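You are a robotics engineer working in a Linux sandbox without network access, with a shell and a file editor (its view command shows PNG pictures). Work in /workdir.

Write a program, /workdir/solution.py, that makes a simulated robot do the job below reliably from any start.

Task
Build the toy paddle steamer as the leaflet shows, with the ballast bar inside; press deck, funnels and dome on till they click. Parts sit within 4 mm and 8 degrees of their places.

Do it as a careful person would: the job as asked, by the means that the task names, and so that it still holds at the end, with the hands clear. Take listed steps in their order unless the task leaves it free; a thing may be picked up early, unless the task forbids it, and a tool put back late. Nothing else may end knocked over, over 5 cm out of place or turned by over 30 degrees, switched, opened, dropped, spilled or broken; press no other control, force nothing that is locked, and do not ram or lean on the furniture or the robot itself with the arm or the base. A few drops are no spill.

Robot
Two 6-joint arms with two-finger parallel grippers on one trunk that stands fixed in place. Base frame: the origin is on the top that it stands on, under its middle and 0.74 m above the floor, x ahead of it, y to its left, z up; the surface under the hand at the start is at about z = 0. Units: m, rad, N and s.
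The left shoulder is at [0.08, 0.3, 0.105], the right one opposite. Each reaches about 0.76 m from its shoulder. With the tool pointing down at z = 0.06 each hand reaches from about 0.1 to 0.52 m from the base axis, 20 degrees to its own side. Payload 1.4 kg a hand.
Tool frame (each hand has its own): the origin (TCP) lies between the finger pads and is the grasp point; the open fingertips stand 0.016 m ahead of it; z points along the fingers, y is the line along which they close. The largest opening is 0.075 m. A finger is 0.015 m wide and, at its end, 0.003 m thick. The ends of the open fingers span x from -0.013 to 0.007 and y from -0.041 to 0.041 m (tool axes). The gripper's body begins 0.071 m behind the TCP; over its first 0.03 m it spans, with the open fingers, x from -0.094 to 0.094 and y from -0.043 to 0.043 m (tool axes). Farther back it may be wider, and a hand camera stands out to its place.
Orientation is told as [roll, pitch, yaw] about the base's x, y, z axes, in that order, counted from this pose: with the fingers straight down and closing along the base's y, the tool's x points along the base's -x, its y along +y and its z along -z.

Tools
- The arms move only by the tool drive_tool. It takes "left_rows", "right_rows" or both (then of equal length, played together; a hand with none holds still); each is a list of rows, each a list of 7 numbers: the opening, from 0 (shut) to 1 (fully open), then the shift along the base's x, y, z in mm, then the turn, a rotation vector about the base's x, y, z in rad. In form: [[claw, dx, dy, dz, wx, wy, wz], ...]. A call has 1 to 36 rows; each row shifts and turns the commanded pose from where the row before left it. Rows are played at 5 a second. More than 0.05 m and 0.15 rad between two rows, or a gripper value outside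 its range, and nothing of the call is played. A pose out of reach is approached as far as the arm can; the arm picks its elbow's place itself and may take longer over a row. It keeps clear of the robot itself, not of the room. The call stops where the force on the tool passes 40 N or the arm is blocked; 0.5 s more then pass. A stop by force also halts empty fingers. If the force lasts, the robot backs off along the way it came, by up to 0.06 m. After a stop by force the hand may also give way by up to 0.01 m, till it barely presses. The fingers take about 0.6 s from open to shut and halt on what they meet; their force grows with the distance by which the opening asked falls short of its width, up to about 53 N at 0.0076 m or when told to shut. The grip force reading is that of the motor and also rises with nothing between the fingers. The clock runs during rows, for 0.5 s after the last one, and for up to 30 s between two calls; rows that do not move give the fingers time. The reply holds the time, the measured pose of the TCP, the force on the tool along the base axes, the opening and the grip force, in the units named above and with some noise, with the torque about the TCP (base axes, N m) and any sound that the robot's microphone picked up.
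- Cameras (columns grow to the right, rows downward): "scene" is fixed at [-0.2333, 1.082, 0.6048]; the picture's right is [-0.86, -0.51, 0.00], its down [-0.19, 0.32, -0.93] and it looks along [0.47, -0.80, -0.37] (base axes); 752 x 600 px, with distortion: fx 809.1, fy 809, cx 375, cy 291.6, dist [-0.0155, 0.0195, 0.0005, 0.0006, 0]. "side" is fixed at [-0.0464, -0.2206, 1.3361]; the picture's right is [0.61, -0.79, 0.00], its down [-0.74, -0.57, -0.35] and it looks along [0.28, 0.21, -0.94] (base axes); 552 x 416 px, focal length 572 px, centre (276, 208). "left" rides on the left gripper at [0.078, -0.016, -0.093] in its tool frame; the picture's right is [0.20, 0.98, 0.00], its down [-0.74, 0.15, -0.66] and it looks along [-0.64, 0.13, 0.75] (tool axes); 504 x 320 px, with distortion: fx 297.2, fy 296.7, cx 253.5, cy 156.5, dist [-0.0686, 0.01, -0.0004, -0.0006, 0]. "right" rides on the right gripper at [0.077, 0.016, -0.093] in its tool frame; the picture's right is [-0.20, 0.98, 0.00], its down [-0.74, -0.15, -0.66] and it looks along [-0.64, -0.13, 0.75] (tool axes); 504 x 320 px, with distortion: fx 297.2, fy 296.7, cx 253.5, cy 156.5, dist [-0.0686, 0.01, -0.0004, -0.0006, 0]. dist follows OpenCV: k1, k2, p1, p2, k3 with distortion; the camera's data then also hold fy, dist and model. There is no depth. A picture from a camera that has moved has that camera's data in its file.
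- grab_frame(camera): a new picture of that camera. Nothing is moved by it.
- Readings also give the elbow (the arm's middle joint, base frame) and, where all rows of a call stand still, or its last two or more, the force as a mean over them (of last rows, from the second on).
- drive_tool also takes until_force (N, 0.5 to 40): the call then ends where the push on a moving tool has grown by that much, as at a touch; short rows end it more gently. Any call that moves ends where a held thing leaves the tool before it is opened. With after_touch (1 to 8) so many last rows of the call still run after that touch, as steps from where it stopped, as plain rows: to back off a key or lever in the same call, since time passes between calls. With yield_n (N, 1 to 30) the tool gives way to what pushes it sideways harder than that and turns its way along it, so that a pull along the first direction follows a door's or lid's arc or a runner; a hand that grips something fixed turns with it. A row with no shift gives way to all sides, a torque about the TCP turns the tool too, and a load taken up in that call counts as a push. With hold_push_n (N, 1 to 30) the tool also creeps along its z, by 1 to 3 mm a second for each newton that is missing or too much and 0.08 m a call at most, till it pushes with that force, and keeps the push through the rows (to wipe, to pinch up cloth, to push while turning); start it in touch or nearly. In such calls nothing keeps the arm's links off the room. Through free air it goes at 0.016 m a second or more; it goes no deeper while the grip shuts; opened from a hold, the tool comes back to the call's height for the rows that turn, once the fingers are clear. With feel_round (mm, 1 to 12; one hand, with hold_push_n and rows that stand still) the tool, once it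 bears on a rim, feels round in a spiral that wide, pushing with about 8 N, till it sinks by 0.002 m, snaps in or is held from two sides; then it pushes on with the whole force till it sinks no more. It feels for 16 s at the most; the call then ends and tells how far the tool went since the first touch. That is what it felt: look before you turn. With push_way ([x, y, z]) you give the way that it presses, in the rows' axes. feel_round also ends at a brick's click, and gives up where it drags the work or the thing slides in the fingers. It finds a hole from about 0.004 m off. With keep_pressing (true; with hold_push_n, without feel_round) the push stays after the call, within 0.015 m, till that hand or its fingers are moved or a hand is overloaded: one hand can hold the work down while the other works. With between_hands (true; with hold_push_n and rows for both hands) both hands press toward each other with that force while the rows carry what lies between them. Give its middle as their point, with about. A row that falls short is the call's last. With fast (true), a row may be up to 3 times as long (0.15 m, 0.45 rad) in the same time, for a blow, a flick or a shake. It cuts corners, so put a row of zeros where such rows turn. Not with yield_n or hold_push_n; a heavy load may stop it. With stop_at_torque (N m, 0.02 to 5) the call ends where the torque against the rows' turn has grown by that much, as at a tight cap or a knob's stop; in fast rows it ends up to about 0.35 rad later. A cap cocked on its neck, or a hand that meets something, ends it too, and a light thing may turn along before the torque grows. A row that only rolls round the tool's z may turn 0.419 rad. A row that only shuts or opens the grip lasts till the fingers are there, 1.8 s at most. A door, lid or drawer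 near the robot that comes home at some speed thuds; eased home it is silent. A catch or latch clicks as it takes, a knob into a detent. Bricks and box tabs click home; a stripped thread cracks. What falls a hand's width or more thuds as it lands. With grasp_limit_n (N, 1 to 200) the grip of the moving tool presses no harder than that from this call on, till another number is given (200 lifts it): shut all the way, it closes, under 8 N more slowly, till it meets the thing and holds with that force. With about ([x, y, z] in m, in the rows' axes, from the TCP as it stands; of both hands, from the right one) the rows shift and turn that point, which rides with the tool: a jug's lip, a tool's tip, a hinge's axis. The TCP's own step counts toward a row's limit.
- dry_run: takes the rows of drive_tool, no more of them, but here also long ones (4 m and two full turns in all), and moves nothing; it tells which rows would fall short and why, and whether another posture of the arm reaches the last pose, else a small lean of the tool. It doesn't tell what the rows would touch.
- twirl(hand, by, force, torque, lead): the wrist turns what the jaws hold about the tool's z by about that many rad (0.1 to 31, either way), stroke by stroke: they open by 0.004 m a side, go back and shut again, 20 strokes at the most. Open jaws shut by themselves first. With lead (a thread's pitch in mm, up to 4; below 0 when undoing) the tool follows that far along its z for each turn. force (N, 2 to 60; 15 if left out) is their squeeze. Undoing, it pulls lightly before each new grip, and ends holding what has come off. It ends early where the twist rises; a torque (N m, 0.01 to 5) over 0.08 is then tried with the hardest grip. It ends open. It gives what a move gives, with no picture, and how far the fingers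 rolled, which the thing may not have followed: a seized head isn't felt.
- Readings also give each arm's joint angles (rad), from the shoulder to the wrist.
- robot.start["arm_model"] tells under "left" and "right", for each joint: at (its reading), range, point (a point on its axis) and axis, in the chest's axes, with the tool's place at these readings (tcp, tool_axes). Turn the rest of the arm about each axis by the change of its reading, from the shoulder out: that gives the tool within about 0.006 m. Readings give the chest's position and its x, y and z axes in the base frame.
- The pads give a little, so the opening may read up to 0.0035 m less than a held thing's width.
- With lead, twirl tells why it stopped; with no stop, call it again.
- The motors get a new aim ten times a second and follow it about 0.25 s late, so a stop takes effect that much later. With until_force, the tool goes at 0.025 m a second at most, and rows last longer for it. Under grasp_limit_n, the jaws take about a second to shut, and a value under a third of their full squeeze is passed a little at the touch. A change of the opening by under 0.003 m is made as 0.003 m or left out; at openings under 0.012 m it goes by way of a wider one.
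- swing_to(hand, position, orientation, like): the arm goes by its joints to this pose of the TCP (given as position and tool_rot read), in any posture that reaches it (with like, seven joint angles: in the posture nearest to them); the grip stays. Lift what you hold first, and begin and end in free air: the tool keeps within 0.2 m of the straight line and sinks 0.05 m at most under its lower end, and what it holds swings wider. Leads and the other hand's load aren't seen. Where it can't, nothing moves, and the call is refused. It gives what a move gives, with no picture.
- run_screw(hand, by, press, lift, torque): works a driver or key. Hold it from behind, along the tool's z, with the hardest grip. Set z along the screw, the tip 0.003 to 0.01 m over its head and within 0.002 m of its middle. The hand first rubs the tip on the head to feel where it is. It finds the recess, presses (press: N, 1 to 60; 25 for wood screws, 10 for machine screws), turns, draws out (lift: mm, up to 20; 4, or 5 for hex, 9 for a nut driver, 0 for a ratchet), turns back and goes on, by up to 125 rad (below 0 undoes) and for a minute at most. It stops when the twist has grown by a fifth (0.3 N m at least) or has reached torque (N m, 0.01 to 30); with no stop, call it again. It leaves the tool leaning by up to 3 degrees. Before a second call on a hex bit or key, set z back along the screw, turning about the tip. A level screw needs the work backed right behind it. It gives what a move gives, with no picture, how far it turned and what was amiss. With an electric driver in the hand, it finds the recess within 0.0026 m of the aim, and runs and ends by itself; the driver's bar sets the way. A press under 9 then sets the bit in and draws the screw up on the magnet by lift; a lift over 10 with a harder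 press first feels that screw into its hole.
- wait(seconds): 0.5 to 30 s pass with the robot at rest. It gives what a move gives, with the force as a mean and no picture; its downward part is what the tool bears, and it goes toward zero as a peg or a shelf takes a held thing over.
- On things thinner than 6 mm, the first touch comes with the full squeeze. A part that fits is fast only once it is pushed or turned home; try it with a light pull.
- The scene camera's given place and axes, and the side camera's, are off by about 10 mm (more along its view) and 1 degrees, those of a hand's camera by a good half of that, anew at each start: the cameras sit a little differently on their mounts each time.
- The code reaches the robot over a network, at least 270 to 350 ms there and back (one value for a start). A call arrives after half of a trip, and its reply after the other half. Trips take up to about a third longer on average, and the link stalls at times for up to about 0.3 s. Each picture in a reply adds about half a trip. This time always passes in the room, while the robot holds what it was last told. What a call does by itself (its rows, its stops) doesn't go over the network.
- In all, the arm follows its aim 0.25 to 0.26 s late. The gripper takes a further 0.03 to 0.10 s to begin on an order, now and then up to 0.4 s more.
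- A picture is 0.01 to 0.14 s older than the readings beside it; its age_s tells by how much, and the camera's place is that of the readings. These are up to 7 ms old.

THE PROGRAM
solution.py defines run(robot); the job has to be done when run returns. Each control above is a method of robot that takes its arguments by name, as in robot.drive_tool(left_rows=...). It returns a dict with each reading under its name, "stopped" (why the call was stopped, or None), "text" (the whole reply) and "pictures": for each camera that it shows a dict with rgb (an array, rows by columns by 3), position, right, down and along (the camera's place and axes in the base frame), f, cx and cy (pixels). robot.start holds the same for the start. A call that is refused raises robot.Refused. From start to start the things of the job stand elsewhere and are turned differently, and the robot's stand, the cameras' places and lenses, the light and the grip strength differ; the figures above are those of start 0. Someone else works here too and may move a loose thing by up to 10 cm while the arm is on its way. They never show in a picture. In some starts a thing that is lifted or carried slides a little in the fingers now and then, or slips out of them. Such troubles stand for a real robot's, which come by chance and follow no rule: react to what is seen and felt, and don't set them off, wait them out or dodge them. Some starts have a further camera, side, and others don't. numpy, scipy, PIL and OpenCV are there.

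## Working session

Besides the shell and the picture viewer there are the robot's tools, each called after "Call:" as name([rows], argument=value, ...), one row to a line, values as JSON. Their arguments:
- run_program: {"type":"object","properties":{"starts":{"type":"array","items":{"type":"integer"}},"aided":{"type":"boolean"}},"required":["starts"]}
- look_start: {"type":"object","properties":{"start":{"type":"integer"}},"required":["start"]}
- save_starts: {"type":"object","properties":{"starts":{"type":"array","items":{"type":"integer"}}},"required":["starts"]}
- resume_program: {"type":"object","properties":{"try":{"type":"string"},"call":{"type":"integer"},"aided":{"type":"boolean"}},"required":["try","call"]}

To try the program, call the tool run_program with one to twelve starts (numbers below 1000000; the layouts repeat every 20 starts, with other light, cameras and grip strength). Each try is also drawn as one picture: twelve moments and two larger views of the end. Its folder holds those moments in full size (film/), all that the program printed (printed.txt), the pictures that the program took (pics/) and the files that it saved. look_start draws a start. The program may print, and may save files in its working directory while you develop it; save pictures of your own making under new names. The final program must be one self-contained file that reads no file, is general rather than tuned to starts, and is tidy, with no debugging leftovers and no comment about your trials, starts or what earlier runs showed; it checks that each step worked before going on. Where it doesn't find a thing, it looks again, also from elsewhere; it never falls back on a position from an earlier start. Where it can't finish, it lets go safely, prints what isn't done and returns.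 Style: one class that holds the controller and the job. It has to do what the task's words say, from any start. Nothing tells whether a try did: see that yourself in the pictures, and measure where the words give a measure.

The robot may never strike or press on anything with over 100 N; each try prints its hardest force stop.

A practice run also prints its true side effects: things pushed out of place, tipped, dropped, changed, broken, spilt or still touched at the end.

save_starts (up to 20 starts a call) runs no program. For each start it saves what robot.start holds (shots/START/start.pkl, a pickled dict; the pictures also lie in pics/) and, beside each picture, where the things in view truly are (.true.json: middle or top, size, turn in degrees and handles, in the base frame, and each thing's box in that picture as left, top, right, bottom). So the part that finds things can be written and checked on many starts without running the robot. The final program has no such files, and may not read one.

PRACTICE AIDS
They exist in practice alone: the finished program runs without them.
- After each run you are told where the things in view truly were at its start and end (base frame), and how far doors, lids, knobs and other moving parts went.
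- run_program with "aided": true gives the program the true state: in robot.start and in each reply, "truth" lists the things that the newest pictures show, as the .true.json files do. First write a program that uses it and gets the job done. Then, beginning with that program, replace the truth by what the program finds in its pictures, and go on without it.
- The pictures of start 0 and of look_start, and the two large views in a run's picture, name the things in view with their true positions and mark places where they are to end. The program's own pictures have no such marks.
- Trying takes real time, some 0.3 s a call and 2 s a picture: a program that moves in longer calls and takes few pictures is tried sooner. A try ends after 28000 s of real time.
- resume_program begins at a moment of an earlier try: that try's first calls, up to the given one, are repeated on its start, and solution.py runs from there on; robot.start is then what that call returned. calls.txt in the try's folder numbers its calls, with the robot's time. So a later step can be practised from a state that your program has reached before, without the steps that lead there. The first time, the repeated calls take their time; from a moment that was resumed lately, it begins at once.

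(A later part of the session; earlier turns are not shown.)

```bash
cd /workdir; cat src/i_job.py
```

```text
    # -----------------------------------------------------------------------------------------
    # Handling a part
    # -----------------------------------------------------------------------------------------

    def widest_opening(self, part, tool, width):
        """How wide the fingers can stand open round a part without coming near anything else."""
        surroundings = self.surroundings(part)
        for play in np.linspace(2.6, 1, 5) * JAW_PLAY:
            opening = min(round(width + play, 3), FULL_OPENING)
            centres, radii = hand_balls(opening)
            placed = apply(tool, centres)
            if (np.minimum(surroundings.query(placed)[0] - 0.004, self.height_of(placed)) > radii).all():
                break
        return opening

    def approach(self, arm, part, tool, opening):
        """Brings the open fingers to a pose on a part, with a look from above and one from close by."""
        clear = backed_off(part, tool)
        self.travel(arm, self.posture_for(arm, self.pose_of(part) @ clear))
        self.look(arm)
        if not part.seen:
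            raise RuntimeError(f"the {part.name} is not where it was")
        arm.claw = opening / FULL_OPENING
        self.glide(arm, self.pose_of(part) @ clear)
        arm.way_out = self.pose_of(arm)
        self.glide(arm, self.pose_of(part) @ tool @ shift([0, 0, -0.003]), stride=0.003)
        self.look(arm)
        if part.seen is False:
            raise RuntimeError(f"the {part.name} is not between the fingers")
        tips = PAD + np.outer([-0.5, 0.5], [0, opening, 0])
        self.line_up(arm, self.posture_for(arm, self.pose_of(part) @ tool), tips, 0.001)

    def withdraw(self, arm):
        """Takes the open fingers back along their own length."""
        way_out, arm.way_out = arm.way_out, None
        if way_out is not None:
            self.glide(arm, way_out, stride=0.004)

    def pick_up(self, part, plan):
        """Grips a part, checks the grip by its width, and lifts it."""
        arm, tool = plan.arm, self.pose_of(part) @ plan.tool
        part.failed_grasps.append(tool)     # it has failed if the part is planned for here again
        self.approach(arm, part, plan.tool, self.widest_opening(part, tool, plan.width))
        self.set_opening(arm, 0)
        if not -0.004 < arm.opening - plan.width < 0.002:
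            self.set_opening(arm, max(arm.opening, plan.width) + JAW_PLAY)
            raise RuntimeError(f"the fingers did not close on the {part.name}")
        missed = vector_of(inverse(plan.tool) @ self.relative(part, arm))
        arm.hold = inverse(plan.tool @ motion(missed * [1, 0, 1, 0, 1, 0]))
        arm.load, arm.way_out, arm.taken_from = part, None, self.pose_of(part)
        arm.chances = 2 if plan.stop is None else 1
        self.note_stand(part)
        self.put(part, arm, self.pose_of(arm) @ arm.hold, IN_HAND, tool)
        self.glide(arm, lifted(self.pose_of(arm), max(part.mouths[0] + HOVER, 0.025)), stride=0.003)

    def note_stand(self, part):
        """The holder that a part is taken from stays behind as an obstacle."""
        if part.stand:
            pose = self.pose_of(part) @ inverse(part.rests[0])
            place = shift([*pose[:2, 3], BOARD_TOP]) @ turn(Z, np.arctan2(-pose[0, 1], pose[1, 1]))
            self.fixtures.append((part.stand, inverse(self.pose_of(self.board)) @ place))
            part.stand, part.shape = None, part.bare

    def carry(self, arm, carrier, places):
        """Takes the load to well above the place that suits the arm best, and gives that place."""
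        part = arm.load
        places, surroundings = (places[:, None] @ part.twins).reshape(-1, 4, 4), self.surroundings(part)
        tools = self.pose_of(carrier) @ places @ inverse(arm.hold)
        widths = np.full(len(tools), round(arm.opening, 3))
        low, high = (0, part.mouths[0]) if carrier else (0.002, 0.002)
        costs = self.awkwardness(arm, lifted(tools, low), widths, high, surroundings, carrier and part.clicks)
        if np.isinf(costs.min()):
            raise RuntimeError(f"the {part.name} cannot be put down the way it is held")
        above = lifted(tools[costs.argmin()], high + np.arange(0.016, 0.07, 0.004))
        room = np.minimum(self.clearance(arm, above, surroundings), 0.008)
        self.travel(arm, self.posture_for(arm, above[room.argmax()]))
        arm.carried_as = arm.hold
        return places[costs.argmin()]

    def tool_for(self, arm, place):
        """Where the tool has to be for its load to be at a place on its carrier."""
        return self.pose_of(arm.load.carrier) @ place @ self.relative(arm.load, arm)

    def watch(self, arm):
        """Looks at the load and the boat, and makes sure that neither has moved much."""
        part = arm.load
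        self.look(arm)
        if part.seen is False or gap(part, arm.hold, arm.carried_as) > max(0.006, 0.15 * part.shape.radius):
            raise RuntimeError(f"the {part.name} has shifted in the fingers")
        if not (part.carrier.seen or self.hull.seen):
            raise RuntimeError("the boat is not where it was")

    def hover(self, arm, place):
        """Lines the load up by sight just above a place on its carrier.

        Only the shoulder is left to move for the last millimetres, which keeps the aim.
        """
        tolerance = np.array([0.1 * MM + 0.35 * arm.load.play] * 2 + [HOVER / 2])
        for leniency in (1.2, 1.3, 1.5, 1.8, 2.2, np.inf):
            self.watch(arm)
            goal = dipped(arm.side, self.posture_for(arm, self.tool_for(arm, place)), -HOVER)
            points = apply(self.relative(arm, arm.load), foot_of(arm.load, place))
            if norm(misses(arm.side, arm.q, goal, points, tolerance)).max() < leniency:
                return
            self.line_up(arm, goal, points, tolerance)

    def foot_error(self, part, place):
        """How far the middle of a part's foot is beside a place, and its highest corner above it."""
        errors = apply(self.relative(part.carrier, part) - place, foot_of(part, place))
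        return np.r_[errors[:, :2].mean(axis=0), errors[:, 2].max()]

    def bottom_out(self, arm, seat, depth):
        """Slides the load down a fit of that depth till it rests; tells whether it is seen in its seat."""
        part, level = arm.load, self.tool_for(arm, seat)[2, 3]
        left = self.pose_of(arm)[2, 3] - level
        if left > 0.008:
            self.glide(arm, lifted(self.pose_of(arm), 0.003 - left), stride=0.0025)
        self.sink(arm, level)
        self.unsettle(self.hull, TOUCHED)
        self.look(arm)
        return self.foot_error(part, seat)[2] < max(0.003 + 0.002 * part.clicks, 0.4 * depth)

    def enter(self, arm, seat, height):
        """Taps the load on a mouth above its seat, here and there, till it goes in.

        Each tap that fails rules out the spots around it.  It also shows by how much the camera
        misjudges the height, and so the distance along its line of sight.
        """
        part, mouth = arm.load, lifted(seat, height)
        spots = part.play * np.mgrid[-5:5.1:0.25, -5:5.1:0.25, 0:1].reshape(3, -1).T
        open_yet, aim, biases = np.ones(len(spots)), np.zeros(3), [np.zeros(3)] * 2
        for _ in range(MOST_TAPS):
            self.hover(arm, shift(aim) @ mouth)
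            above, hold = arm.q, arm.hold
            entered = self.sink(arm, self.tool_for(arm, mouth)[2, 3] - min(0.45 * height, 0.004))
            self.unsettle(self.hull, TOUCHED)
            self.look(arm)
            if entered and gap(part, arm.hold, hold) < 0.002:
                if height > part.mouths[-1] or self.bottom_out(arm, seat, height):
                    return
            error = self.foot_error(part, mouth)
            sight = mouth[:3, 3] - self.relative(part.carrier, arm.camera)[:3, 3]
            biases.append(sight / min(sight[2], -0.05) * np.clip(error[2], -0.003, 0.003) * [1, 1, 0])
            open_yet *= 1 - 0.85 * np.exp(-(norm((spots - error)[:, :2]) / part.play)**2)
            aim = spots[np.argmax(open_yet / (1 + (norm(spots - np.mean(biases, axis=0)) / MM)**2)**2)]
            self.line_up(arm, above, PAD[None], 0.002)
        raise RuntimeError(f"the {part.name} does not go into its place")

    def ways_in(self, arm, seat):
        """For each corner of a pocket, the handiest first: the two ways to it and the load's slanted pose."""
        part, mouth = arm.load, lifted(seat, arm.load.mouths[0])
        middle, options = apply(mouth, foot_of(part, mouth)).mean(axis=0), []
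        for signs in np.array(list(product((1, -1), repeat=2))):
            along, across = signs * part.slant
            place = (shift(middle - [*0.004 * signs, 0]) @ turn(Y, along) @ turn(X, -across)
                     @ shift(-middle) @ mouth)
            room = joint_room(self.readings_for(arm, self.tool_for(arm, place)))
            options.append((room, (self.pose_of(part.carrier)[:3, :2] * signs).T, place))
        return [option[1:] for option in sorted(options, key=lambda option: -option[0])]

    def edge_in(self, arm, seat):
        """Dips a corner of the load into a pocket, walks it against two walls and lowers the rest."""
        part = arm.load
        for (along, across), place in self.ways_in(arm, seat):
            for height in (HOVER, 0):
                self.watch(arm)
                self.glide(arm, self.tool_for(arm, lifted(place, height)), stride=0.003)
            tool = self.tool_for(arm, place)
            for way in (along, across):
                self.shuffle(arm, tool, way)
                tool[:3, 3] = self.pose_of(arm)[:3, 3] + 0.002 * way
            felt = shift(self.foot_error(part, seat) * [1, 1, 0]) @ seat
            self.glide(arm, self.tool_for(arm, felt), stride=0.004, bias=0.002 * (along + across))
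            if self.bottom_out(arm, seat, part.mouths[0]):
                return
            self.glide(arm, lifted(self.pose_of(arm), 2 * HOVER), stride=0.003)
        raise RuntimeError(f"the {part.name} does not go into its place")

    def set_down(self, arm, pose):
        """Lowers the load onto the board, at a pose that it has been carried to, and lets go."""
        self.look(arm)
        self.glide(arm, lifted(pose @ self.relative(arm.load, arm), 0.005), stride=0.004)
        self.sink(arm)
        self.let_go(arm)

    def press(self, arm, part):
        """Pushes straight down, harder and harder, till the part clicks or the fingers slide."""
        slack, height = self.slack(arm), self.pose_of(arm)[2, 3]
        for push in range(15, 51, 5):
            if part.clicked or norm(arm.force) > 33 or self.pose_of(arm)[2, 3] < height - 0.008:
                break
            self.drive(arm, [slack + push_lead(arm.side, arm.q, push)], pace=0.15, grasp_limit_n=200)
        self.drive(arm, [self.slack(arm)], pace=0.3)

    def let_go(self, arm):
        part, pose = arm.load, self.pose_of(arm.load)
        self.drive(arm, [self.slack(arm)], pace=0.1)
        arm.load, arm.way_out = None, pose @ backed_off(part, self.relative(part, arm))
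        self.put(part, None, pose, LYING_ANYHOW)
        self.set_opening(arm, arm.opening + JAW_PLAY)
        self.withdraw(arm)

    def press_home(self, part):
        """Presses a part that lies in its place down with the fingertips."""
        heading, tilt = np.mgrid[0:2 * HALF:HALF / 12, -0.8:0.81:0.1].reshape(2, -1)
        tools = turn(Z, heading) @ turn(Y, tilt) @ FINGERS_DOWN
        touch = np.where(tools[:, 2, :1] < 0.1, [5.9, 0, 13.7], [-6.8, 0, 12.4]) * MM
        tools = lifted(shift(part.pressed_at * [1, 0, 1]) @ tools @ shift(-touch), 0.004)
        widths, surroundings = np.full(len(tools), 2 * part.pressed_at[1]), self.surroundings()
        costs = np.array([self.awkwardness(arm, self.pose_of(part) @ tools, widths, HOVER, surroundings, True)
                          for arm in self.arms]) + self.tried_before(part, self.pose_of(part) @ tools)
        if np.isinf(costs.min()):
            raise RuntimeError(f"no hand can press on the {part.name}")
        arm, tool = self.arms[costs.min(axis=1).argmin()], tools[costs.min(axis=0).argmin()]
        part.failed_grasps.append(self.pose_of(part) @ tool)
        self.approach(arm, part, tool, widths[0])
        self.sink(arm)
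        part.presses += 1
        self.press(arm, part)
        self.withdraw(arm)
        self.inspect(part, arm)

    # -----------------------------------------------------------------------------------------
    # The job
    # -----------------------------------------------------------------------------------------

    def seat_of(self, part):
        return self.pose_of(part.carrier) @ part.seat

    def off_seat(self, part):
        """How far a part is from its place: a shift in its carrier's axes, and an angle."""
        pose = self.relative(part.carrier, part)
        turns = inverse(part.seat @ part.twins) @ pose
        angles = norm(vector_of(turns)[:, 3:])
        angle = np.arccos(min(turns[:, 2, 2].max(), 1)) if is_round(part) else angles.min()
        return point_of(pose - part.seat, part.shape.centre), angle

    def in_place(self, part):
        offset, angle = self.off_seat(part)
        top, due = [apply(pose, part.shape.corners)[:, 2].max()
                    for pose in (self.relative(part.carrier, part), part.seat)]
        return norm(offset[:2]) < 0.0035 and abs(top - due) < 0.004 and angle < 0.12

    def inspect(self, part, arm):
        """Looks at a part that was put on, from two sides; it counts as loose unless it sits in its place."""
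        self.put(part, part.carrier, self.seat_of(part), RELEASED)
        self.unsettle(self.hull, TOUCHED)
        views = [self.look(arm)]
        sightings = int(bool(part.seen))
        while sightings < 2 and len(views) < 5:
            self.view_from_side(part, [arm], views)
            sightings += bool(part.seen)
            if part.seen is False and not part.clicked:
                self.put(part, part.carrier, self.seat_of(part), LYING_ANYHOW)
                sightings = int(bool(self.track(views[-1], part)))
        if not part.clicked and (sightings < 2 or not self.in_place(part)):
            self.put(part, None, self.pose_of(part), LYING_ANYHOW)

    def put_on(self, arm):
        """Takes the load to its seat, presses it if it has to click, lets go and looks at it."""
        part = arm.load
        seat = self.carry(arm, part.carrier, part.seat[None])
        if part.slant:
            self.edge_in(arm, seat)
        else:
            for height in part.mouths:
                self.enter(arm, seat, height)
        if part.clicks:
            self.press(arm, part)
        self.let_go(arm)
        self.inspect(part, arm)

    def mount(self, part):
        """Brings a part from wherever it is to its seat, or to a stop on the way there."""
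        if part.parent is None:
            self.locate(part)
            plan = self.plan(part)
            self.pick_up(part, plan)
            if plan.stop is not None:
                self.set_down(plan.arm, self.carry(plan.arm, None, plan.stop[None]))
        for arm in self.arms:
            if arm.load is part:
                self.put_on(arm)
        if self.aboard(part) and not self.done(part):
            self.press_home(part)
        if self.done(part):
            self.settle(part)

    def done(self, part):
        """A part that stays silent under three of the hardest presses can be pressed no further."""
        return self.aboard(part) and (part.clicked or not part.clicks or part.presses >= 3)

    def undone(self):
        return [part for part in self.parts if not self.done(part)]

    def check_boat(self):
        """Looks the boat over from several sides, and has a close look at what seems out of place."""
        aboard = [part for part in self.parts if self.aboard(part)]
        held_down = [name for part in aboard for name in (part.carrier.name, part.covers)]
        views, doubts = [], np.zeros(len(aboard))
        for _ in range(4):
            self.view_from_side(self.hull, self.free_arms(), views)
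            if self.hull.seen:
                doubts += [{None: 0, True: -1, False: 2}[part.seen] for part in aboard]
            elif not self.find_boat(self.survey()):
                raise RuntimeError("the boat is nowhere to be seen")
        for part, doubt in zip(aboard, doubts):
            if doubt > 0 and not part.clicked and part.name not in held_down:
                self.inspect(part, self.viewpoint(part, self.free_arms(), [])[0])

    def put_aside(self, arm):
        """Puts the load down at a free spot: squarely if the hand can manage that, else as it hangs."""
        stops = np.array(self.stops_for(arm.load, self.surroundings(arm.load)) + [arm.taken_from])
        try:
            pose = self.carry(arm, None, stops)
        except RuntimeError:
            hanging = (shift(stops[::4, None, :3, 3]) @ ROUND[::3] @ FINGERS_DOWN @ arm.hold).reshape(-1, 4, 4)
            lowest = apply(hanging, arm.load.shape.corners)[..., 2].min(axis=1)
            lowest = np.minimum(lowest, point_of(hanging @ inverse(arm.hold), TIP)[:, 2] - 0.002)
            pose = self.carry(arm, None, lifted(hanging, BOARD_TOP - lowest))
        self.set_down(arm, pose)

    def clear_off(self):
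        """Parks the arms, and notices a load that has fallen out of the fingers."""
        for arm in self.arms:
            if arm.load:
                self.set_opening(arm, 0)
            if arm.load and arm.opening < 0.003:
                part, pose, arm.load = arm.load, self.pose_of(arm.load), None
                fall = self.height_of(apply(pose, part.shape.corners)).min()
                self.put(part, None, lifted(pose, -fall), LYING_ANYHOW)
            self.withdraw(arm)
            self.travel(arm, PARKED)

    def recover(self):
        """After a mishap, finds out anew how things stand; a grip that has failed twice is given up."""
        self.clear_off()
        self.check_boat()
        if self.at_work.tries % 3 == 0:
            self.find_parts(self.survey())
        for arm in self.arms:
            arm.chances -= 1
            if arm.load and (arm.chances < 1 or arm.load is not self.undone()[0]):
                self.put_aside(arm)

    def work(self):
        """Puts the parts on in the leaflet's order, till all are on or one has failed too often."""
        mishap = False
        while self.undone() and self.undone()[0].tries < MOST_TRIES:
            try:
                self.undone()[0].tries += 1
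                if mishap:
                    self.recover()
                self.at_work, mishap = self.undone()[0], False
                self.mount(self.at_work)
                if not self.undone():
                    self.check_boat()
            except (RuntimeError, self.robot.Refused) as trouble:
                print(f"Mishap: {trouble}")
                mishap = True

    def build(self):
        try:
            self.get_bearings()
            self.fence_off()
            self.work()
        except (RuntimeError, self.robot.Refused) as trouble:
            print(f"Giving up: {trouble}")
        for arm in self.arms:
            with suppress(RuntimeError, self.robot.Refused):
                self.clear_off()
                if arm.load:
                    self.put_aside(arm)
                    self.clear_off()
        left = [part.name for part in self.parts if not self.aboard(part) or part.clicks != part.clicked]
        print("Not on, or not heard to click: " + ", ".join(left) if left else "The steamer is built.")


def run(robot):
    SteamerBuilder(robot).build()
```

```bash
cd /workdir; cat src/g_move.py src/h_plan.py
```

```text
    # -----------------------------------------------------------------------------------------
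    # Moving the arms
    # -----------------------------------------------------------------------------------------

    def tool_at(self, arm, q):
        """Where the tool truly is at such readings of the joints."""
        return motion(self.state[arm.slot]) @ forward(arm.side, q + self.joint_errors(arm, self.state))

    def readings_for(self, arm, tool):
        """What the joints read when the tool truly is at that pose, in their range or not."""
        foot = motion(self.state[arm.slot])
        return backward(arm.side, inverse(foot) @ tool) - self.joint_errors(arm, self.state)

    def posture_for(self, arm, tool):
        return posture(arm.side, forward(arm.side, self.readings_for(arm, tool)))

    def drive(self, arm, commands, pace=1.0, rest=1, **options):
        """Plays the rows that lead the arm's command through the given joint angles."""
        path = [arm.command]
        for goal in np.clip(commands, JOINT_LOW, JOINT_HIGH):
            steps = 6 * steps_between(forward(arm.side, np.linspace(path[-1], goal, 7)))
            count = max(norm(steps[:, :3]).max() / 0.045, norm(steps[:, 3:]).max() / 0.14) / pace
            path += list(np.linspace(path[-1], goal, int(count) + 2)[1:])
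        poses = forward(arm.side, np.array(path + path[-1:] * rest))
        poses[:, :3, 3] = poses[:, :3, 3].round(4)      # the robot counts in tenths of a millimetre
        rows = [[float(arm.claw), *(step[:3] / MM).tolist(), *step[3:].tolist()]
                for step in steps_between(poses)]
        for first in range(0, len(rows), 36):
            reply = self.robot.drive_tool(**{arm.hand + "_rows": rows[first:first + 36]}, **options)
            self.read(reply)
            if reply["stopped"] or "out of reach" in reply["text"]:
                arm.command, arm.in_step = arm.q, False
                raise RuntimeError(f"the {arm.hand} arm stopped: {reply['stopped'] or 'out of reach'}")
        arm.command = path[-1]

    def fall_in_step(self, arm):
        """After a stop the commanded pose is not known; a swing on the spot sets it anew."""
        tool = forward(arm.side, arm.command)
        angles = Rotation.from_matrix((tool @ FINGERS_DOWN)[:3, :3]).as_euler("xyz")
        with suppress(self.robot.Refused):
            self.read(self.robot.swing_to(hand=arm.hand, position=tool[:3, 3].tolist(),
                                          orientation=angles.tolist()))
            arm.in_step = True

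    def lead(self, arm, q, ways):
        """How far joints are to be commanded ahead to turn those ways (1 or -1); with 0 they are slack."""
        weight = SAG + (arm.load.weight if arm.load else 0)
        return ways * (friction(arm.side, q) + np.where(ways > 0, *arm.sticking)) - push_lead(arm.side, q, weight)

    def slack(self, arm):
        """The command under which no joint is pulled either way."""
        return arm.q + self.lead(arm, arm.q, 0)

    def follow(self, arm, postures, **options):
        """Moves through postures, commanding each joint ahead by as much as friction holds it back."""
        at, ways, commands = arm.q, np.clip((arm.command - self.slack(arm)) / arm.friction, -1, 1), []
        for q in postures:
            moving = np.abs(q - at) > 0.0006
            ways, at = np.where(moving, np.sign(q - at), ways), np.where(moving, q, at)
            commands.append(at + self.lead(arm, at, ways))
        self.drive(arm, commands, **options)

    def glide(self, arm, tool, stride=0.006, bias=(0, 0, 0)):
        """Moves the tool to a pose in a straight line; all the while it is drawn aside by `bias`."""
        poses = shift(bias) @ straight(self.pose_of(arm), tool, stride)
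        self.follow(arm, [self.posture_for(arm, pose) for pose in poses])

    def nudge(self, arm, step):
        """Turns joints by small angles, and learns how hard they stick.

        Under a steady pull a joint sticks and then jumps; a short pull moves it more finely.
        """
        goal, slack = arm.q + step, self.slack(arm)
        pulled = arm.q + self.lead(arm, arm.q, np.sign(step))
        if np.abs(step).max() < 0.012:
            self.drive(arm, [slack, *[pulled + PULSE_GAIN * step] * 2, slack], rest=0)
        else:
            shares = np.linspace(1, 0, int(np.abs(step).max() / 0.02) + 3)**1.3
            self.drive(arm, pulled + np.outer(1 - shares, step), rest=2)
        joints = (step < 0).astype(int), np.arange(6)
        short = np.clip(np.sign(step) * (goal - arm.q), -0.005, 0.008)
        arm.sticking[joints] = np.clip(arm.sticking[joints] + 0.6 * short, -0.6 * arm.friction, 0.02)

    def line_up(self, arm, goal, points, tolerance):
        """Nudges the joints till no point that rides with the tool is off its goal by the tolerance."""
        for leniency in np.linspace(1, 1.7, 8):
            around = misses(arm.side, arm.q + 1e-5 * np.eye(7, 6, -1), goal, points, tolerance)
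            miss, slopes = around[0], (around[1:] - around[0]).reshape(6, -1) / 1e-5
            if norm(miss).max() < leniency:
                return
            for joints in JOINT_SETS:
                step, some = np.zeros(6), slopes[joints]
                step[joints] = np.linalg.solve(some @ some.T + 400 * np.eye(len(joints)), -some @ miss.ravel())
                step = (arm.q + step).clip(JOINT_LOW + 0.02, JOINT_HIGH - 0.02) - arm.q
                step[np.abs(slopes).max(axis=1) * np.abs(step) < 0.4] = 0
                if norm(miss + (step @ slopes).reshape(-1, 3)).max() < 0.8 * leniency:
                    break
            self.nudge(arm, step)
        if norm(misses(arm.side, arm.q, goal, points, 1)[:-1].mean(axis=0)) > 0.006:
            arm.sticking[:] = 0
            raise RuntimeError(f"something is in the way of the {arm.hand} hand")

    def sink(self, arm, level=0.0):
        """Lowers the tool gently, with the shoulder alone; tells whether it gets down to a level."""
        stride = 0.005
        while stride < 0.009 and self.pose_of(arm)[2, 3] > level:
            height = forward(arm.side, arm.q)[2, 3]
            command = dipped(arm.side, arm.q, stride) + self.lead(arm, arm.q, SHOULDER)
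            self.drive(arm, np.linspace(arm.command, command, 4)[1:])
            if height - forward(arm.side, arm.q)[2, 3] < 0.0012:
                stride += 0.003
        return self.pose_of(arm)[2, 3] <= level

    def shuffle(self, arm, tool, way):
        """Walks the load on from a pose of the tool in short hops; at a wall the soft wrist gives way.

        After each hop the load is set down with a wiggle.
        """
        goal = arm.q
        for distance in np.array([0, 2.5, 5, 7.5, 10]) * MM:
            height = self.tool_at(arm, np.r_[arm.q[:3], goal[3:]])[2, 3]
            goal = self.posture_for(arm, lifted(shift(distance * way) @ tool, height - tool[2, 3]))
            ways = np.clip((goal - arm.q) / 0.002 - 0.5 * SHOULDER, -1, 1)
            hop = goal + self.lead(arm, goal, ways)
            down = dipped(arm.side, goal, 0.004) + self.lead(arm, goal, ways * [1, 0, 1, 1, 1, 0] + SHOULDER)
            self.drive(arm, [hop, hop, down - WIGGLE, down - WIGGLE, down + WIGGLE, down + WIGGLE, down], rest=0)

    def set_opening(self, arm, width):
        arm.claw = min(width / FULL_OPENING, 1.0)
        self.drive(arm, [arm.command], grasp_limit_n=GRIP_FORCE)

    def surroundings(self, without=None):
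        """A search tree of points on everything that a hand must not touch, but for the table."""
        points = [apply(pose, shape.points) for shape, pose in self.solids(without)]
        return cKDTree(np.vstack(points + [self.keep_out]), balanced_tree=False, compact_nodes=False)

    def height_of(self, points):
        """How far points are above the board or the table."""
        return points[..., 2] - BOARD_TOP * (self.on_board(points) > -0.005)

    def clearance(self, arm, tools, surroundings):
        """How near the hand and its load come to anything, for each pose of the tool."""
        centres, radii = hand_balls(round(max(arm.opening, arm.claw * FULL_OPENING), 3))
        if arm.load:
            load = apply(arm.hold, thinned(arm.load.shape.points, 0.008))
            centres, radii = np.vstack([centres, load]), np.r_[radii, np.full(len(load), 0.002)]
        placed = apply(tools, centres)
        near = surroundings.query(placed, eps=0.1, distance_upper_bound=0.1)[0]
        return (np.minimum(near, self.height_of(placed)) - radii).min(axis=-1)

    def route(self, arm, goal):
        """Postures that lead up as far as is needed to clear everything, and on across and down."""
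        surroundings = self.surroundings(arm.load)
        ends = [self.pose_of(arm), self.tool_at(arm, goal)]
        routes = []
        for drawn_in, height in product((0, 0.5, 1), np.arange(0.03, 0.3, 0.025)):
            rises = [np.unique(np.linspace(0, max(height - end[2, 3], 0), 4)) for end in ends]
            up, down = [[self.posture_for(arm, tool) for tool in lifted(end, rise)]
                        for end, rise in zip(ends, rises)]
            tops = np.array([up[-1], down[-1]])
            across = [tops[0], *(tops + drawn_in * (PARKED - tops) * [0, 1, 1, 1, 1, 0]), tops[1]]
            way = np.vstack([np.linspace(a, b, int(norm(b - a) / 0.05) + 1)
                             for a, b in zip(across, across[1:])] + [tops[1]])
            room = self.clearance(arm, self.tool_at(arm, way), surroundings).min()
            routes.append((room, up[1:], across[1:3] * bool(drawn_in) + down[::-1]))
            if room > 0.018:
                break
        return max(routes, key=lambda route: route[0])[1:]

    def travel(self, arm, goal, opening=None):
        """Goes to a posture by a free way, after the other arm has been parked."""
        for other in self.arms:
            if other is not arm and norm(other.q - PARKED) > 0.2 and goal is not PARKED:
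                self.travel(other, PARKED)
        arm.sticking /= 2
        claw = arm.claw
        arm.claw = new_claw = claw if opening is None or arm.load else opening / FULL_OPENING
        up, onward = self.route(arm, goal)
        if up and new_claw != claw:
            arm.claw = claw
            self.follow(arm, up, rest=0)
            up, arm.claw = [], new_claw
        self.follow(arm, up + onward, pace=0.7 if arm.load else 1.0, rest=2)
        if not arm.in_step:
            self.fall_in_step(arm)

    # -----------------------------------------------------------------------------------------
    # Choosing the hand, the grasp and, if need be, a stop on the way
    # -----------------------------------------------------------------------------------------

    def awkwardness(self, arm, tools, widths, rise, surroundings, pressing=False):
        """A cost for poses of the tool that it also has to rise from; infinite where it can't."""
        cost = np.full(tools.shape[:-2], np.inf)
        able = tools[..., 2, 2] < -0.15
        room = np.minimum(*[joint_room(self.readings_for(arm, lifted(tools[able], height)))
                            for height in (0, rise)])
        able[able] = room > 0.03
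        cost[able] = ramp(room[room > 0.03], 0.25, 0.03)**2 * 1.5
        if pressing:
            q = self.readings_for(arm, tools[able])
            cost[able] += 2 * ramp(joint_room(q + push_lead(arm.side, q, 25)), 0, -0.2)
        sight = tools[..., 2, :3] @ arm.camera.local[:3, 2]
        cost += 1.5 * (1 + tools[..., 2, 2]) + 2 * ramp(sight, -0.7, 0.1)
        for width in np.unique(widths):
            some = able & (widths == width)
            centres, radii = hand_balls(min(width + JAW_PLAY, FULL_OPENING))
            placed = apply(tools[some], centres)
            floor = (self.height_of(placed) - radii).min(axis=-1)
            fine = np.where(floor > 0, 3 * ramp(floor, 0.002, 0), np.inf)
            if surroundings:
                near = surroundings.query(placed[floor > 0], eps=0.05, distance_upper_bound=0.08)[0]
                fine[floor > 0] += np.interp((near - radii).min(axis=-1) / MM, [-3, 0, 3, 8], [30, 4, 1, 0],
                                             left=np.inf)
            cost[some] += fine
        return cost

    def tried_before(self, part, tools):
        """A cost for poses of the tool that are like one that has failed on this part."""
        return sum(1.5 * ramp((tools[..., :3, :3] * failed[:3, :3]).sum(axis=(-2, -1)), 2.5, 3)
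                   * (norm(tools[..., :3, 3] - failed[:3, 3]) < 0.02) for failed in part.failed_grasps)

    def grasp_costs(self, part, pose, rise, surroundings=None, pressing=False):
        """The cost of holding a part at a pose, for each arm, twin and grasp."""
        tools = (pose @ part.twins)[:, None] @ part.grasps.tools
        costs = [self.awkwardness(arm, tools, part.grasps.widths, rise, surroundings, pressing)
                 for arm in self.arms]
        return costs + part.grasps.costs / 2 + self.tried_before(part, tools)

    def stops_for(self, part, surroundings):
        """Poses in which a part can be put down, at the freest spots of the board."""
        spots = apply(self.pose_of(self.board),
                      np.mgrid[-0.14:0.15:0.01, -0.35:0.36:0.01, BOARD_TOP:1].reshape(3, -1).T)
        room = np.minimum(surroundings.query(spots + [0, 0, 0.015])[0], self.on_board(spots) + 0.03)
        lying = np.vstack([headings(part, rest, 12) @ resting(part.shape, rest)
                           for rest in (*part.rests, *part.tips_from)])
        points, stops = thinned(part.shape.points, 0.008), []
        for _ in range(5):
            spot = spots[room.argmax()]
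            room[norm(spots - spot) < 0.1] = -1
            placed = apply(shift(spot) @ lying, points)
            free = surroundings.query(placed, distance_upper_bound=0.02)[0].min(axis=1) > 0.01
            stops += list(shift(spot) @ lying[free])
        return stops

    def plan(self, part):
        """The arm and grasp with which to take a part, and its next stop; None for its seat."""
        part.grasps = part.grasps or grasps_of(part)
        surroundings = self.surroundings(part)
        taking = self.grasp_costs(part, self.pose_of(part), 0.02, surroundings)
        seating = self.grasp_costs(part, self.seat_of(part), part.mouths[0] + HOVER, surroundings, part.clicks)
        seating = np.where(part.grasps.seats, seating.min(axis=1), np.inf)
        stop, onward = None, seating
        if (taking.min(axis=1) + seating).min() > STOP_COST:
            stops = self.stops_for(part, surroundings)
            costs = np.array([self.grasp_costs(part, pose, 0.02).min(axis=1) for pose in stops] + [seating])
            fees, checked = np.r_[np.full(len(stops), STOP_COST), 0][:, None, None], {len(stops)}
            while True:
                ahead = seating[None]
                for _ in range(3):
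                    ahead = costs + fees + (fees > 0) * (costs + ahead.min(axis=0)).min(axis=(1, 2), keepdims=True)
                best = (taking.min(axis=1) + ahead).min(axis=(1, 2)).argmin()
                if best in checked:
                    break
                checked.add(best)
                costs[best] = self.grasp_costs(part, stops[best], 0.02, surroundings).min(axis=1)
            stop, onward = (stops + [None])[best], ahead[best]
        total = taking + onward[:, None]
        if np.isinf(total.min()):
            raise RuntimeError(f"no hand can get at the {part.name}")
        arm, twin, grasp = np.unravel_index(total.argmin(), total.shape)
        return Record(arm=self.arms[arm], tool=part.twins[twin] @ part.grasps.tools[grasp],
                      width=part.grasps.widths[grasp], stop=stop, cost=total.min())
```

```bash
cd /workdir; cat src/e_filter.py src/f_find.py
```

```text
# ---------------------------------------------------------------------------------------------
# The controller and the job
# ---------------------------------------------------------------------------------------------

# Standard deviations in m and rad, for the six numbers of a pose or for the six joints.
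JOINT_OFFSET = np.array([15, 15, 20, 70, 30, 40]) * 0.001
JOINT_PLAY = np.array([3, 1.5, 1.5, 3, 3, 3]) * 0.001
BACKLASH = np.array([2.2, 0.8, 0.5, 1, 0.7, 0.5]) * 0.001
FOOT_OFFSET = np.array([40, 15, 15, 10, 18, 1]) * 0.001
CAMERA_OFFSET = np.array([3.5, 3.5, 10, 9, 9, 9]) * 0.001
FINGER_ERROR = np.array([0.25, 0.15, 0.25, 6, 6, 6]) * 0.001
VIEW_ERROR = np.array([2.5, 2.5, 1.5, 6, 6, 6]) * 0.001
LYING_FLAT = np.array([4, 4, 0.2, 3, 3, 120]) * 0.001
LYING_ANYHOW = np.array([4, 4, 4, 220, 220, 120]) * 0.001
NUDGED = np.array([7, 7, 0.1, 1, 1, 100]) * 0.001
FIRST_VIEW_ERROR = np.array([12, 12, 15, 60, 60, 10]) * 0.001
IN_HAND = np.array([0.8, 0.3, 0.8, 12, 25, 12]) * 0.001
SLID = np.array([4, 0.1, 4, 20, 200, 20]) * 0.001
TOUCHED = np.array([0.4, 0.4, 0, 0, 0, 3]) * 0.001
RELEASED = np.array([1.5, 1.5, 2, 40, 40, 40]) * 0.001

GRIP_FORCE = 50         # N
JAW_PLAY = 0.01         # by how much the open fingers are wider than the part
STOP_COST = 4.0         # what the planner charges for putting a part down on the way
HOVER = 0.006           # how far above its place a part is lined up
IN_SIGHT = 0.52         # share of its outline that has to be found for a thing to be recognised
STILL_THERE = 0.42      # the same for a thing that is just where it is expected
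MOST_TAPS = 16          # how often a part is tapped on its place before it is gripped anew
MOST_TRIES = 12         # how often work on one part is taken up before the job is given up


class SteamerBuilder:
    """Keeps track of the arms and the parts, moves the arms and builds the steamer."""

    def __init__(self, robot):
        self.robot = robot
        self.state, self.covariance = np.zeros(0), np.zeros((0, 0))
        self.arms = [self.new_arm(hand) for hand in SIDES]
        self.board = item("work board", solid((GREY, box(*BOARD_HALF / MM, (0, BOARD_TOP / MM)))))
        self.hull = item("hull", hull_solid())
        self.parts = leaflet_steps()
        self.things = [self.hull, *self.parts, self.board]
        named = {thing.name: thing for thing in self.things}
        for thing in self.things:
            thing.carrier = named.get(thing.carrier)
            thing.slot, thing.parent, thing.local = self.new_slot(np.zeros((6, 6))), None, None
        self.fixtures, self.keep_out = [], thinned(trunk_solid().points, 0.008)
        self.at_work = self.parts[0]
        self.read(robot.start)
        for arm in self.arms:       # an arm's errors turn its tool, but hardly shift it
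            slopes = self.between(None, arm)[1][:3]
            shared = self.covariance @ slopes.T
            self.covariance -= shared @ np.linalg.solve(slopes @ shared + 0.004**2 * np.eye(3), shared.T)

    # -----------------------------------------------------------------------------------------
    # What is known: a tree of frames, each with six numbers in one Kalman filter
    # -----------------------------------------------------------------------------------------

    def new_slot(self, covariance):
        self.state = np.r_[self.state, np.zeros(6)]
        self.covariance = block_diag(self.covariance, covariance)
        return slice(len(self.state) - 6, len(self.state))

    def new_arm(self, hand):
        def frame(parent, local, covariance):
            return Record(parent=parent, local=local, slot=self.new_slot(covariance))

        side, tool = SIDES[hand], read_tool(self.robot.start, hand)
        arm = frame(None, np.eye(4), spread(shift([0.06, 0.3 * side, 0.105]), FOOT_OFFSET))
        arm.hand, arm.side, arm.command, arm.claw = hand, side, backward(side, tool), 1.0
        arm.offset, arm.play, arm.backlash = [self.new_slot(np.diag(deviations**2))
                                              for deviations in (JOINT_OFFSET, JOINT_PLAY, BACKLASH)]
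        mount = inverse(tool) @ read_camera(self.robot.start["pictures"][hand])
        arm.camera = frame(arm, mount, np.diag(CAMERA_OFFSET**2))
        arm.fingers = frame(arm, np.eye(4), np.diag(FINGER_ERROR**2))
        arm.looked_from, arm.grey = arm.command, np.ones(3)
        arm.sticking, arm.in_step = np.zeros((2, 6)), True
        arm.load, arm.way_out, arm.chances = None, None, 0
        return arm

    def read(self, reply):
        for arm in self.arms:
            arm.q = read_joints(reply, arm.hand)
            arm.friction = friction(arm.side, arm.q)
            arm.opening, arm.force = reply[arm.hand + "_width"], np.array(reply[arm.hand + "_force"])
        for sound in re.findall("snap|click|pop", str(reply.get("heard"))):
            self.at_work.clicked = self.at_work.clicks and sound != "pop"

    def joint_errors(self, arm, state):
        """How far the joints truly are from their readings."""
        pulled = np.clip((arm.command - arm.q) / arm.friction, -1, 1)
        return (state[..., arm.offset] + state[..., arm.play]
                - pulled * (BACKLASH + state[..., arm.backlash]))

    def pose_of(self, frame, state=None):
        """The true pose of a thing, a camera or an arm's tool, as well as it is known."""
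        if frame is None:
            return np.eye(4)
        state = self.state if state is None else state
        pose = self.pose_of(frame.parent, state) @ frame.local @ motion(state[..., frame.slot])
        if hasattr(frame, "hand"):
            pose = pose @ forward(frame.side, frame.q + self.joint_errors(frame, state))
        return pose

    def relative(self, one, other, state=None):
        return inverse(self.pose_of(one, state)) @ self.pose_of(other, state)

    def between(self, one, other):
        """The pose of one frame in another, and how it changes with the filter's state."""
        count = len(self.state)
        states = self.state + 1e-5 * np.eye(count + 1, count, -1)
        poses = self.relative(one, other, states)
        return poses[0], vector_of(inverse(poses[0]) @ poses[1:]).T / 1e-5

    def put(self, thing, parent, pose, deviations, axes=None):
        """Starts afresh with a thing: it is at about this pose, and goes with that parent."""
        thing.parent, thing.local = parent, inverse(self.pose_of(parent)) @ pose
        self.state[thing.slot] = self.covariance[thing.slot] = self.covariance[:, thing.slot] = 0
        self.unsettle(thing, deviations, axes)

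    def unsettle(self, thing, deviations, axes=None):
        """Allows for a thing having moved by about so much."""
        self.covariance[thing.slot, thing.slot] += leeway(thing, self.pose_of(thing), deviations, axes)

    def settle(self, part):
        """Takes into account that a part in its seat lies level and at the seat's height."""
        up = np.outer(part.seat[2, :3], part.seat[2, :3])
        seated = Record(information=block_diag(up / 0.0004**2, (np.eye(3) - up) / 0.005**2))
        shared = self.covariance[:, part.slot]
        self.covariance = self.covariance - learned(shared, shared[part.slot], seated)
        self.state -= self.covariance[:, part.slot] @ seated.information @ self.state[part.slot]

    def known(self):
        return [thing for thing in self.things if thing.local is not None]

    def solids(self, without=None):
        """The shapes and poses of all that is known to stand on the board or the table."""
        left_out = [self.board.name, *getattr(without, "members", [])]
        return ([(thing.shape, self.pose_of(thing)) for thing in self.known() if thing.name not in left_out]
                + [(shape, self.pose_of(self.board) @ pose) for shape, pose in self.fixtures])

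    def scene(self, view, without=None):
        """The solids in a view with their poses in the camera's frame."""
        solids = [(shape, inverse(view.camera) @ pose) for shape, pose in self.solids(without)]
        return solids if without is view.arm.fingers else solids + [view.fingers]

    def track(self, view, thing, moved=None, axes=None):
        """Matches a thing in the newest view and learns from it; tells whether it is there.

        Gives None if too little of it can be seen.  If it is not where it should be, it is
        looked for as far off as `moved` allows.
        """
        camera = view.arm.camera
        expected, slopes = self.between(camera, thing)
        others, noise = self.scene(view, thing), match_error(thing, expected)
        doubt = slopes @ self.covariance @ slopes.T + noise
        fit = match(view, thing.shape, expected, doubt, others)
        if fit is None:
            return None
        if moved is not None and merit(fit) < 0.7:
            wider = doubt + leeway(thing, self.pose_of(thing), moved, axes)
            other = match(view, thing.shape, expected, wider, others)
            if other and merit(other) > max(merit(fit) + 0.1, IN_SIGHT):
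                self.unsettle(thing, moved, axes)
                fit = other
        thing.fit = fit
        if merit(fit) < STILL_THERE:
            return False
        before = self.state.copy()
        for _ in range(2):
            expected, slopes = self.between(camera, thing)
            shared = self.covariance @ slopes.T
            doubt = slopes @ shared + noise
            change = vector_of(inverse(expected) @ fit.pose) + slopes @ (self.state - before)
            self.state = before + shared @ np.linalg.solve(doubt, change)
        self.covariance -= learned(shared, doubt, fit)
        view.camera = self.pose_of(camera)
        return True

    def new_view(self, arm, picture):
        """Makes a picture ready for matching; the joints' play has changed on the way here."""
        kept = 0.95 * np.exp(-norm(arm.q - arm.looked_from) / 0.6)
        arm.looked_from = arm.q
        self.state[arm.play] *= kept
        self.covariance[arm.play] *= kept
        self.covariance[:, arm.play] *= kept
        sway = backward(arm.side, shift(0.12 * self.state[arm.slot][:3]) @ forward(arm.side, arm.q)) - arm.q
        self.covariance[arm.play, arm.play] += (1 - kept**2) * (np.diag(JOINT_PLAY**2) + np.outer(sway, sway))
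        arm.fingers.shape = finger_solid(round(arm.opening, 4))
        view = prepare(picture, arm.grey)
        view.arm, view.camera = arm, self.pose_of(arm.camera)
        view.error = VIEW_ERROR * max(view.camera[2, 3], 0.15) / 0.25
        view.fingers = arm.fingers.shape, inverse(view.camera) @ self.pose_of(arm)
        return view

    # -----------------------------------------------------------------------------------------
    # Finding things
    # -----------------------------------------------------------------------------------------

    def on_board(self, points):
        """How far points are inside the work board's rim; below zero they are beside it."""
        if self.board.local is None:
            return np.ones(points.shape[:-1])
        board = self.pose_of(self.board)
        return (BOARD_HALF - np.abs((points - board[:3, 3]) @ board[:3, :2])).min(axis=-1)

    def way_to_lie(self, thing, pose, eye):
        """For a guess made at the board's height: flat on it, flat on the table, or aslant."""
        rim = self.on_board(apply(pose, thing.shape.corners))
        if not thing.stand and rim.min() > 0.004:
            return pose, LYING_FLAT
        if not thing.stand and rim.max() < -0.01:
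            ray = point_of(pose, thing.shape.centre) - eye
            return shift(-ray / ray[2] * BOARD_TOP) @ pose, LYING_FLAT
        return pose, LYING_ANYHOW

    def weigh(self, thing, pose, deviations, views):
        """Follows a guess through several views and adds up what speaks for it."""
        covariance = leeway(thing, pose, deviations)
        length = found = 0
        for view in views:
            expected = inverse(view.camera) @ pose
            doubt = covariance + leeway(thing, pose, view.error) + match_error(thing, expected)
            fit = match(view, thing.shape, expected, doubt, self.scene(view, thing))
            if fit:
                length, found = length + fit.length, found + fit.length * merit(fit)
            if found <= 0.8 * IN_SIGHT * length:
                break
            if fit and merit(fit) > IN_SIGHT:
                change = vector_of(inverse(expected) @ fit.pose)
                pose = pose @ motion(covariance @ np.linalg.solve(doubt, change))
                covariance = covariance - learned(covariance, doubt, fit)
        return Record(pose=pose, deviations=deviations, share=found / (length + 4),
                      evidence=found - IN_SIGHT * length)

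    def recognise(self, thing, views, rests, allowed):
        """The poses at which the views may show a thing, the likeliest first."""
        tried = []
        for view in views:
            free = free_pixels(view, self.scene(view, thing))
            tried += [(*guess, view) for guess in guesses(view, thing, rests, free, allowed)]
        tried.sort(key=lambda guess: -guess[0])
        taken, results = [], []
        for score, pose, view in tried:
            most, weakest = (8, 0.7) if any(result.share > 0.68 for result in results) else (30, 0.5)
            if len(taken) >= most or score < max(0.2, weakest * tried[0][0]):
                break
            if all(gap(thing, pose, other) > 0.5 * thing.shape.radius for other in taken):
                taken.append(pose)
                in_turn = [view] + [other for other in views if other is not view]
                way = self.way_to_lie(thing, pose, view.camera[:3, 3])
                results.append(self.weigh(thing, *way, in_turn))
        return sorted(results, key=lambda result: -result.evidence)

    def mosaic(self, views, points, measure):
        """The mean of a map of the views at points in space; zero where none shows them."""
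        total, count = np.zeros((2, *points.shape[:-1]))
        for view in views:
            cells = cells_of(view, project(view, apply(inverse(view.camera), points)))
            shown = free_pixels(view, self.scene(view)).take(cells)
            total, count = total + shown * measure(view).take(cells), count + shown
        return total / np.maximum(count, 1)

    def find_furniture(self, views):
        """Finds the grey work board, and the leaflet that leans back from its far edge."""
        cell = 0.004
        floor = np.moveaxis(np.mgrid[0.1:0.7:cell, -0.7:0.7:cell, BOARD_TOP:1][..., 0], 0, -1)
        grey = self.mosaic(views, floor, lambda view: (view.paints[WOOD] < 0.4) - 0.5)
        votes = cv2.blur(grey, tuple((2 * BOARD_HALF[::-1] / cell).astype(int)),
                         borderType=cv2.BORDER_CONSTANT)
        board = shift(floor.reshape(-1, 3)[votes.argmax()] * [1, 1, 0])
        self.put(self.board, None, board, np.array([5, 5, 0.1, 0.3, 0.3, 15]) * 0.001)

        leaning = shift([BOARD_HALF[0] + 0.003, 0, 0]) @ turn(Y, 0.47)
        sheet = np.moveaxis(np.mgrid[0:1, -0.6:0.6:cell, 0.03:0.15:cell][:, 0], 0, -1)
        printed = self.mosaic(views, apply(board @ leaning, sheet), lambda view: cv2.dilate(
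            np.float32(view.edges.max(axis=0) > 0.8), np.ones((15, 15))) - 0.55)
        votes = np.convolve(printed.mean(axis=1), np.ones(int(0.42 / cell)), "same")
        self.leaflet = shift([0, sheet[votes.argmax(), 0, 1], 0]) @ leaning
        self.fixtures.append((solid((WHITE, box((0, 4), 215, (0, 305)))), self.leaflet))

    def within_reach(self, places):
        """Tells of places on the table whether they are in front of the robot and the leaflet."""
        free = (np.abs(places[:, 0] - 0.36) < 0.28) & (np.abs(places[:, 1]) < 0.6)
        if self.board.local is not None:
            foot = (self.pose_of(self.board) @ self.leaflet)[:3, 3]
            free &= (places[:, 0] < foot[0]) | (np.abs(places[:, 1] - foot[1]) > 0.21)
        return free

    def fence_off(self):
        """Keeps the hands off the ends of the table beyond the kit, where other things lie."""
        points = np.vstack([apply(self.pose_of(thing), thing.shape.corners) for thing in self.known()])
        bank = np.vstack([box((0, 650), (65, 200), (0,)), box((0, 650), (125, 200), (80,))])
        banks = solid(*[(BLACK, (bank + [0, (side * points[:, 1]).max() / MM, 0]) * [1, side, 1])
                        for side in (1, -1)])
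        self.keep_out = thinned(np.vstack([trunk_solid().points, banks.points]), 0.008)

    # -----------------------------------------------------------------------------------------
    # Looking
    # -----------------------------------------------------------------------------------------

    def centre_of(self, thing):
        return point_of(self.pose_of(thing), thing.shape.centre)

    def aboard(self, thing):
        return thing is self.hull or (thing.local is not None and thing.parent is thing.carrier is not None)

    def free_arms(self):
        return [arm for arm in self.arms if not arm.load]

    def look(self, arm, skip=None):
        """Takes a picture with a hand's camera and matches the load, the boat and what lies near."""
        picture = self.robot.grab_frame(camera=arm.hand)["pictures"][arm.hand]
        arm.q = backward(arm.side, read_camera(picture) @ inverse(arm.camera.local))
        view, tool = self.new_view(arm, picture), self.pose_of(arm)
        for thing in self.things:
            thing.seen = None
        if arm.load:
            self.put(arm.load, arm, tool @ arm.hold, IN_HAND, tool)
            arm.load.seen = self.track(view, arm.load, SLID, tool)
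            hold = self.relative(arm, arm.load)
            if arm.load.seen and (arm.load.fit.surprise > 8 or gap(arm.load, arm.hold, hold) > 0.003):
                arm.hold = hold
        for thing in self.known():
            near = norm(self.centre_of(thing) - tool[:3, 3]) < 0.13 + thing.shape.radius
            loose = thing.parent is None and thing is not self.board
            if thing is not skip and (self.aboard(thing) or loose and near):
                thing.seen = self.track(view, thing, NUDGED if loose else None)
        return view

    def survey(self):
        """Looks over the whole table with the cameras of the free hands."""
        views = []
        for arm in self.free_arms():
            for q in LOOKOUTS:
                self.travel(arm, q, 0.002)
                views.append(self.look(arm))
            self.travel(arm, PARKED)
        return views

    def viewpoint(self, thing, arms, earlier):
        """The arm and posture for a clear view of a thing, from another side than earlier views."""
        target, radius = self.centre_of(thing), thing.shape.radius
        surroundings = self.surroundings()
        outward, lean, roll = np.mgrid[-0.4:1:0.2, -0.3:0.4:0.3, -1.9:2:0.38].reshape(3, -1)
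        options = []
        for arm in arms:
            heading = np.arctan2(target[1] - 0.3 * arm.side, target[0] - 0.06)
            aim = point_of(arm.camera.local, (0.16 + radius) * unit(np.array([0, -0.15, 1])))
            tools = (shift(target) @ turn(Z, heading) @ turn(Y, -outward) @ turn(X, lean)
                     @ turn(Z, roll) @ FINGERS_DOWN @ shift(-aim))
            q = self.readings_for(arm, tools)
            sight = unit(point_of(tools, arm.camera.local[:3, 3]) - target)
            line = target + sight[:, None] * (radius + np.linspace(0.012, 0.15, 15))[:, None]
            cost = (3 * np.abs(np.arcsin(sight[:, 2]) - 0.9) + 0.15 * norm(q - arm.q)
                    + 100 * np.maximum(0.05 - joint_room(q), 0)
                    + 20 * ramp(self.clearance(arm, tools, surroundings), 0.025, 0.005)
                    + 2 * ramp(surroundings.query(line, eps=0.1)[0].min(axis=1), 0.012, 0.002))
            for view in earlier:
                cost += 4 * ramp(sight @ unit(view.camera[:3, 3] - target), 0.6, 1)
            options.append((cost.min(), arm, self.posture_for(arm, tools[cost.argmin()])))
        return min(options, key=lambda option: option[0])[1:]

    def view_from_side(self, thing, arms, views, skip=None):
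        """Adds a close view of a thing, from a new side, to the views."""
        arm, q = self.viewpoint(thing, arms, views)
        self.travel(arm, q, FULL_OPENING)
        views.append(self.look(arm, skip))

    def examine(self, part, pose):
        """Has a close look at where a part seems to be; tells whether it is there."""
        self.put(part, None, pose, LYING_ANYHOW)
        centre = self.centre_of(part)
        views = []
        self.view_from_side(part, self.arms, views, skip=part)
        self.view_from_side(part, [views[0].arm], views, skip=part)
        results = self.recognise(part, views, part.rests, lambda places: norm((places - centre)[:, :2]) < 0.03)
        results.append(self.weigh(part, pose, LYING_ANYHOW, views))
        best = max(results, key=lambda result: result.evidence * (1.1 if result.deviations is LYING_FLAT else 1))
        self.put(part, None, best.pose, best.deviations)
        if best.share > IN_SIGHT + 0.12 * is_steel(part) and self.track(views[-1], part):
            return True
        part.local = None
        return False

    def locate(self, part):
        """Makes sure of where a part lies; searches the table if it is not where it was."""
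        if part.local is not None and self.examine(part, self.pose_of(part)):
            return
        guessed = self.recognise(part, self.survey(), part.rests, self.within_reach)
        if not any(self.examine(part, guess.pose) for guess in guessed[:4]):
            raise RuntimeError(f"the {part.name} is nowhere to be seen")

    def find_boat(self, views):
        """Looks for the hull, with all that is on it, anywhere on the board; tells whether it is there."""
        aboard = [part for part in self.parts if self.aboard(part)]
        placed = [(self.hull, np.eye(4))] + [(part, self.relative(self.hull, part)) for part in aboard]
        boat = item("boat", solid(*[(piece.paint, apply(pose, piece.corners) / MM)
                                    for thing, pose in placed for piece in thing.shape.pieces]))
        boat.members = [thing.name for thing, _ in placed]
        found = self.recognise(boat, views, boat.rests, self.within_reach)
        if not found or found[0].share < STILL_THERE:
            return False
        pose = found[0].pose
        pose = shift([*pose[:2, 3], BOARD_TOP]) @ turn(Z, np.arctan2(pose[1, 0], pose[0, 0]))
        self.put(self.hull, None, pose, LYING_FLAT * [5, 5, 0.5, 0.1, 0.1, 1])
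        return True

    def find_parts(self, views):
        """Notes where the views show the loose parts, the brightly painted ones first.

        A part whose place is known is only moved on clearly better evidence.
        """
        for part in sorted(self.parts, key=lambda part: part.shape.pieces[0].paint):
            if part.parent is not None:
                continue
            for guess in self.recognise(part, views, part.rests[:part.usual], self.within_reach)[:1]:
                if part.local is not None:
                    old = self.weigh(part, self.pose_of(part), LYING_FLAT, views)
                    if guess.share < IN_SIGHT + 0.1 or guess.evidence < old.evidence + 10:
                        continue
                self.put(part, None, guess.pose, guess.deviations)

    def first_views(self, lookouts):
        """Pictures from high up, taken while nothing is known about the table."""
        views = []
        for arm in self.arms:
            self.follow(arm, [LOOKOUTS[2]])
            arm.grey = colour_cast(self.robot.grab_frame(camera=arm.hand)["pictures"][arm.hand])
            for q in lookouts:
                self.follow(arm, [q])
                views.append(self.look(arm))
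                views[-1].error = FIRST_VIEW_ERROR
            self.follow(arm, [PARKED])
        return views

    def get_bearings(self):
        """Finds the hull, which both arms take their bearings from, and then all other things."""
        for arm in self.arms:
            self.track(self.new_view(arm, self.robot.start["pictures"][arm.hand]), arm.fingers)
        for arm in self.arms:
            arm.claw = 0.002 / FULL_OPENING
            self.follow(arm, [PARKED])
        if not any(self.find_boat(self.first_views(LOOKOUTS[some])) for some in ([2, 1], [0, 3, 4])):
            raise RuntimeError("the hull is nowhere to be seen")
        for arm in self.arms:
            self.travel(arm, LOOKOUTS[2])
            views = [self.look(arm)]
            for _ in range(2):
                self.view_from_side(self.hull, [arm], views)
        views = self.survey()
        self.find_furniture(views)
        self.find_parts(views)
```

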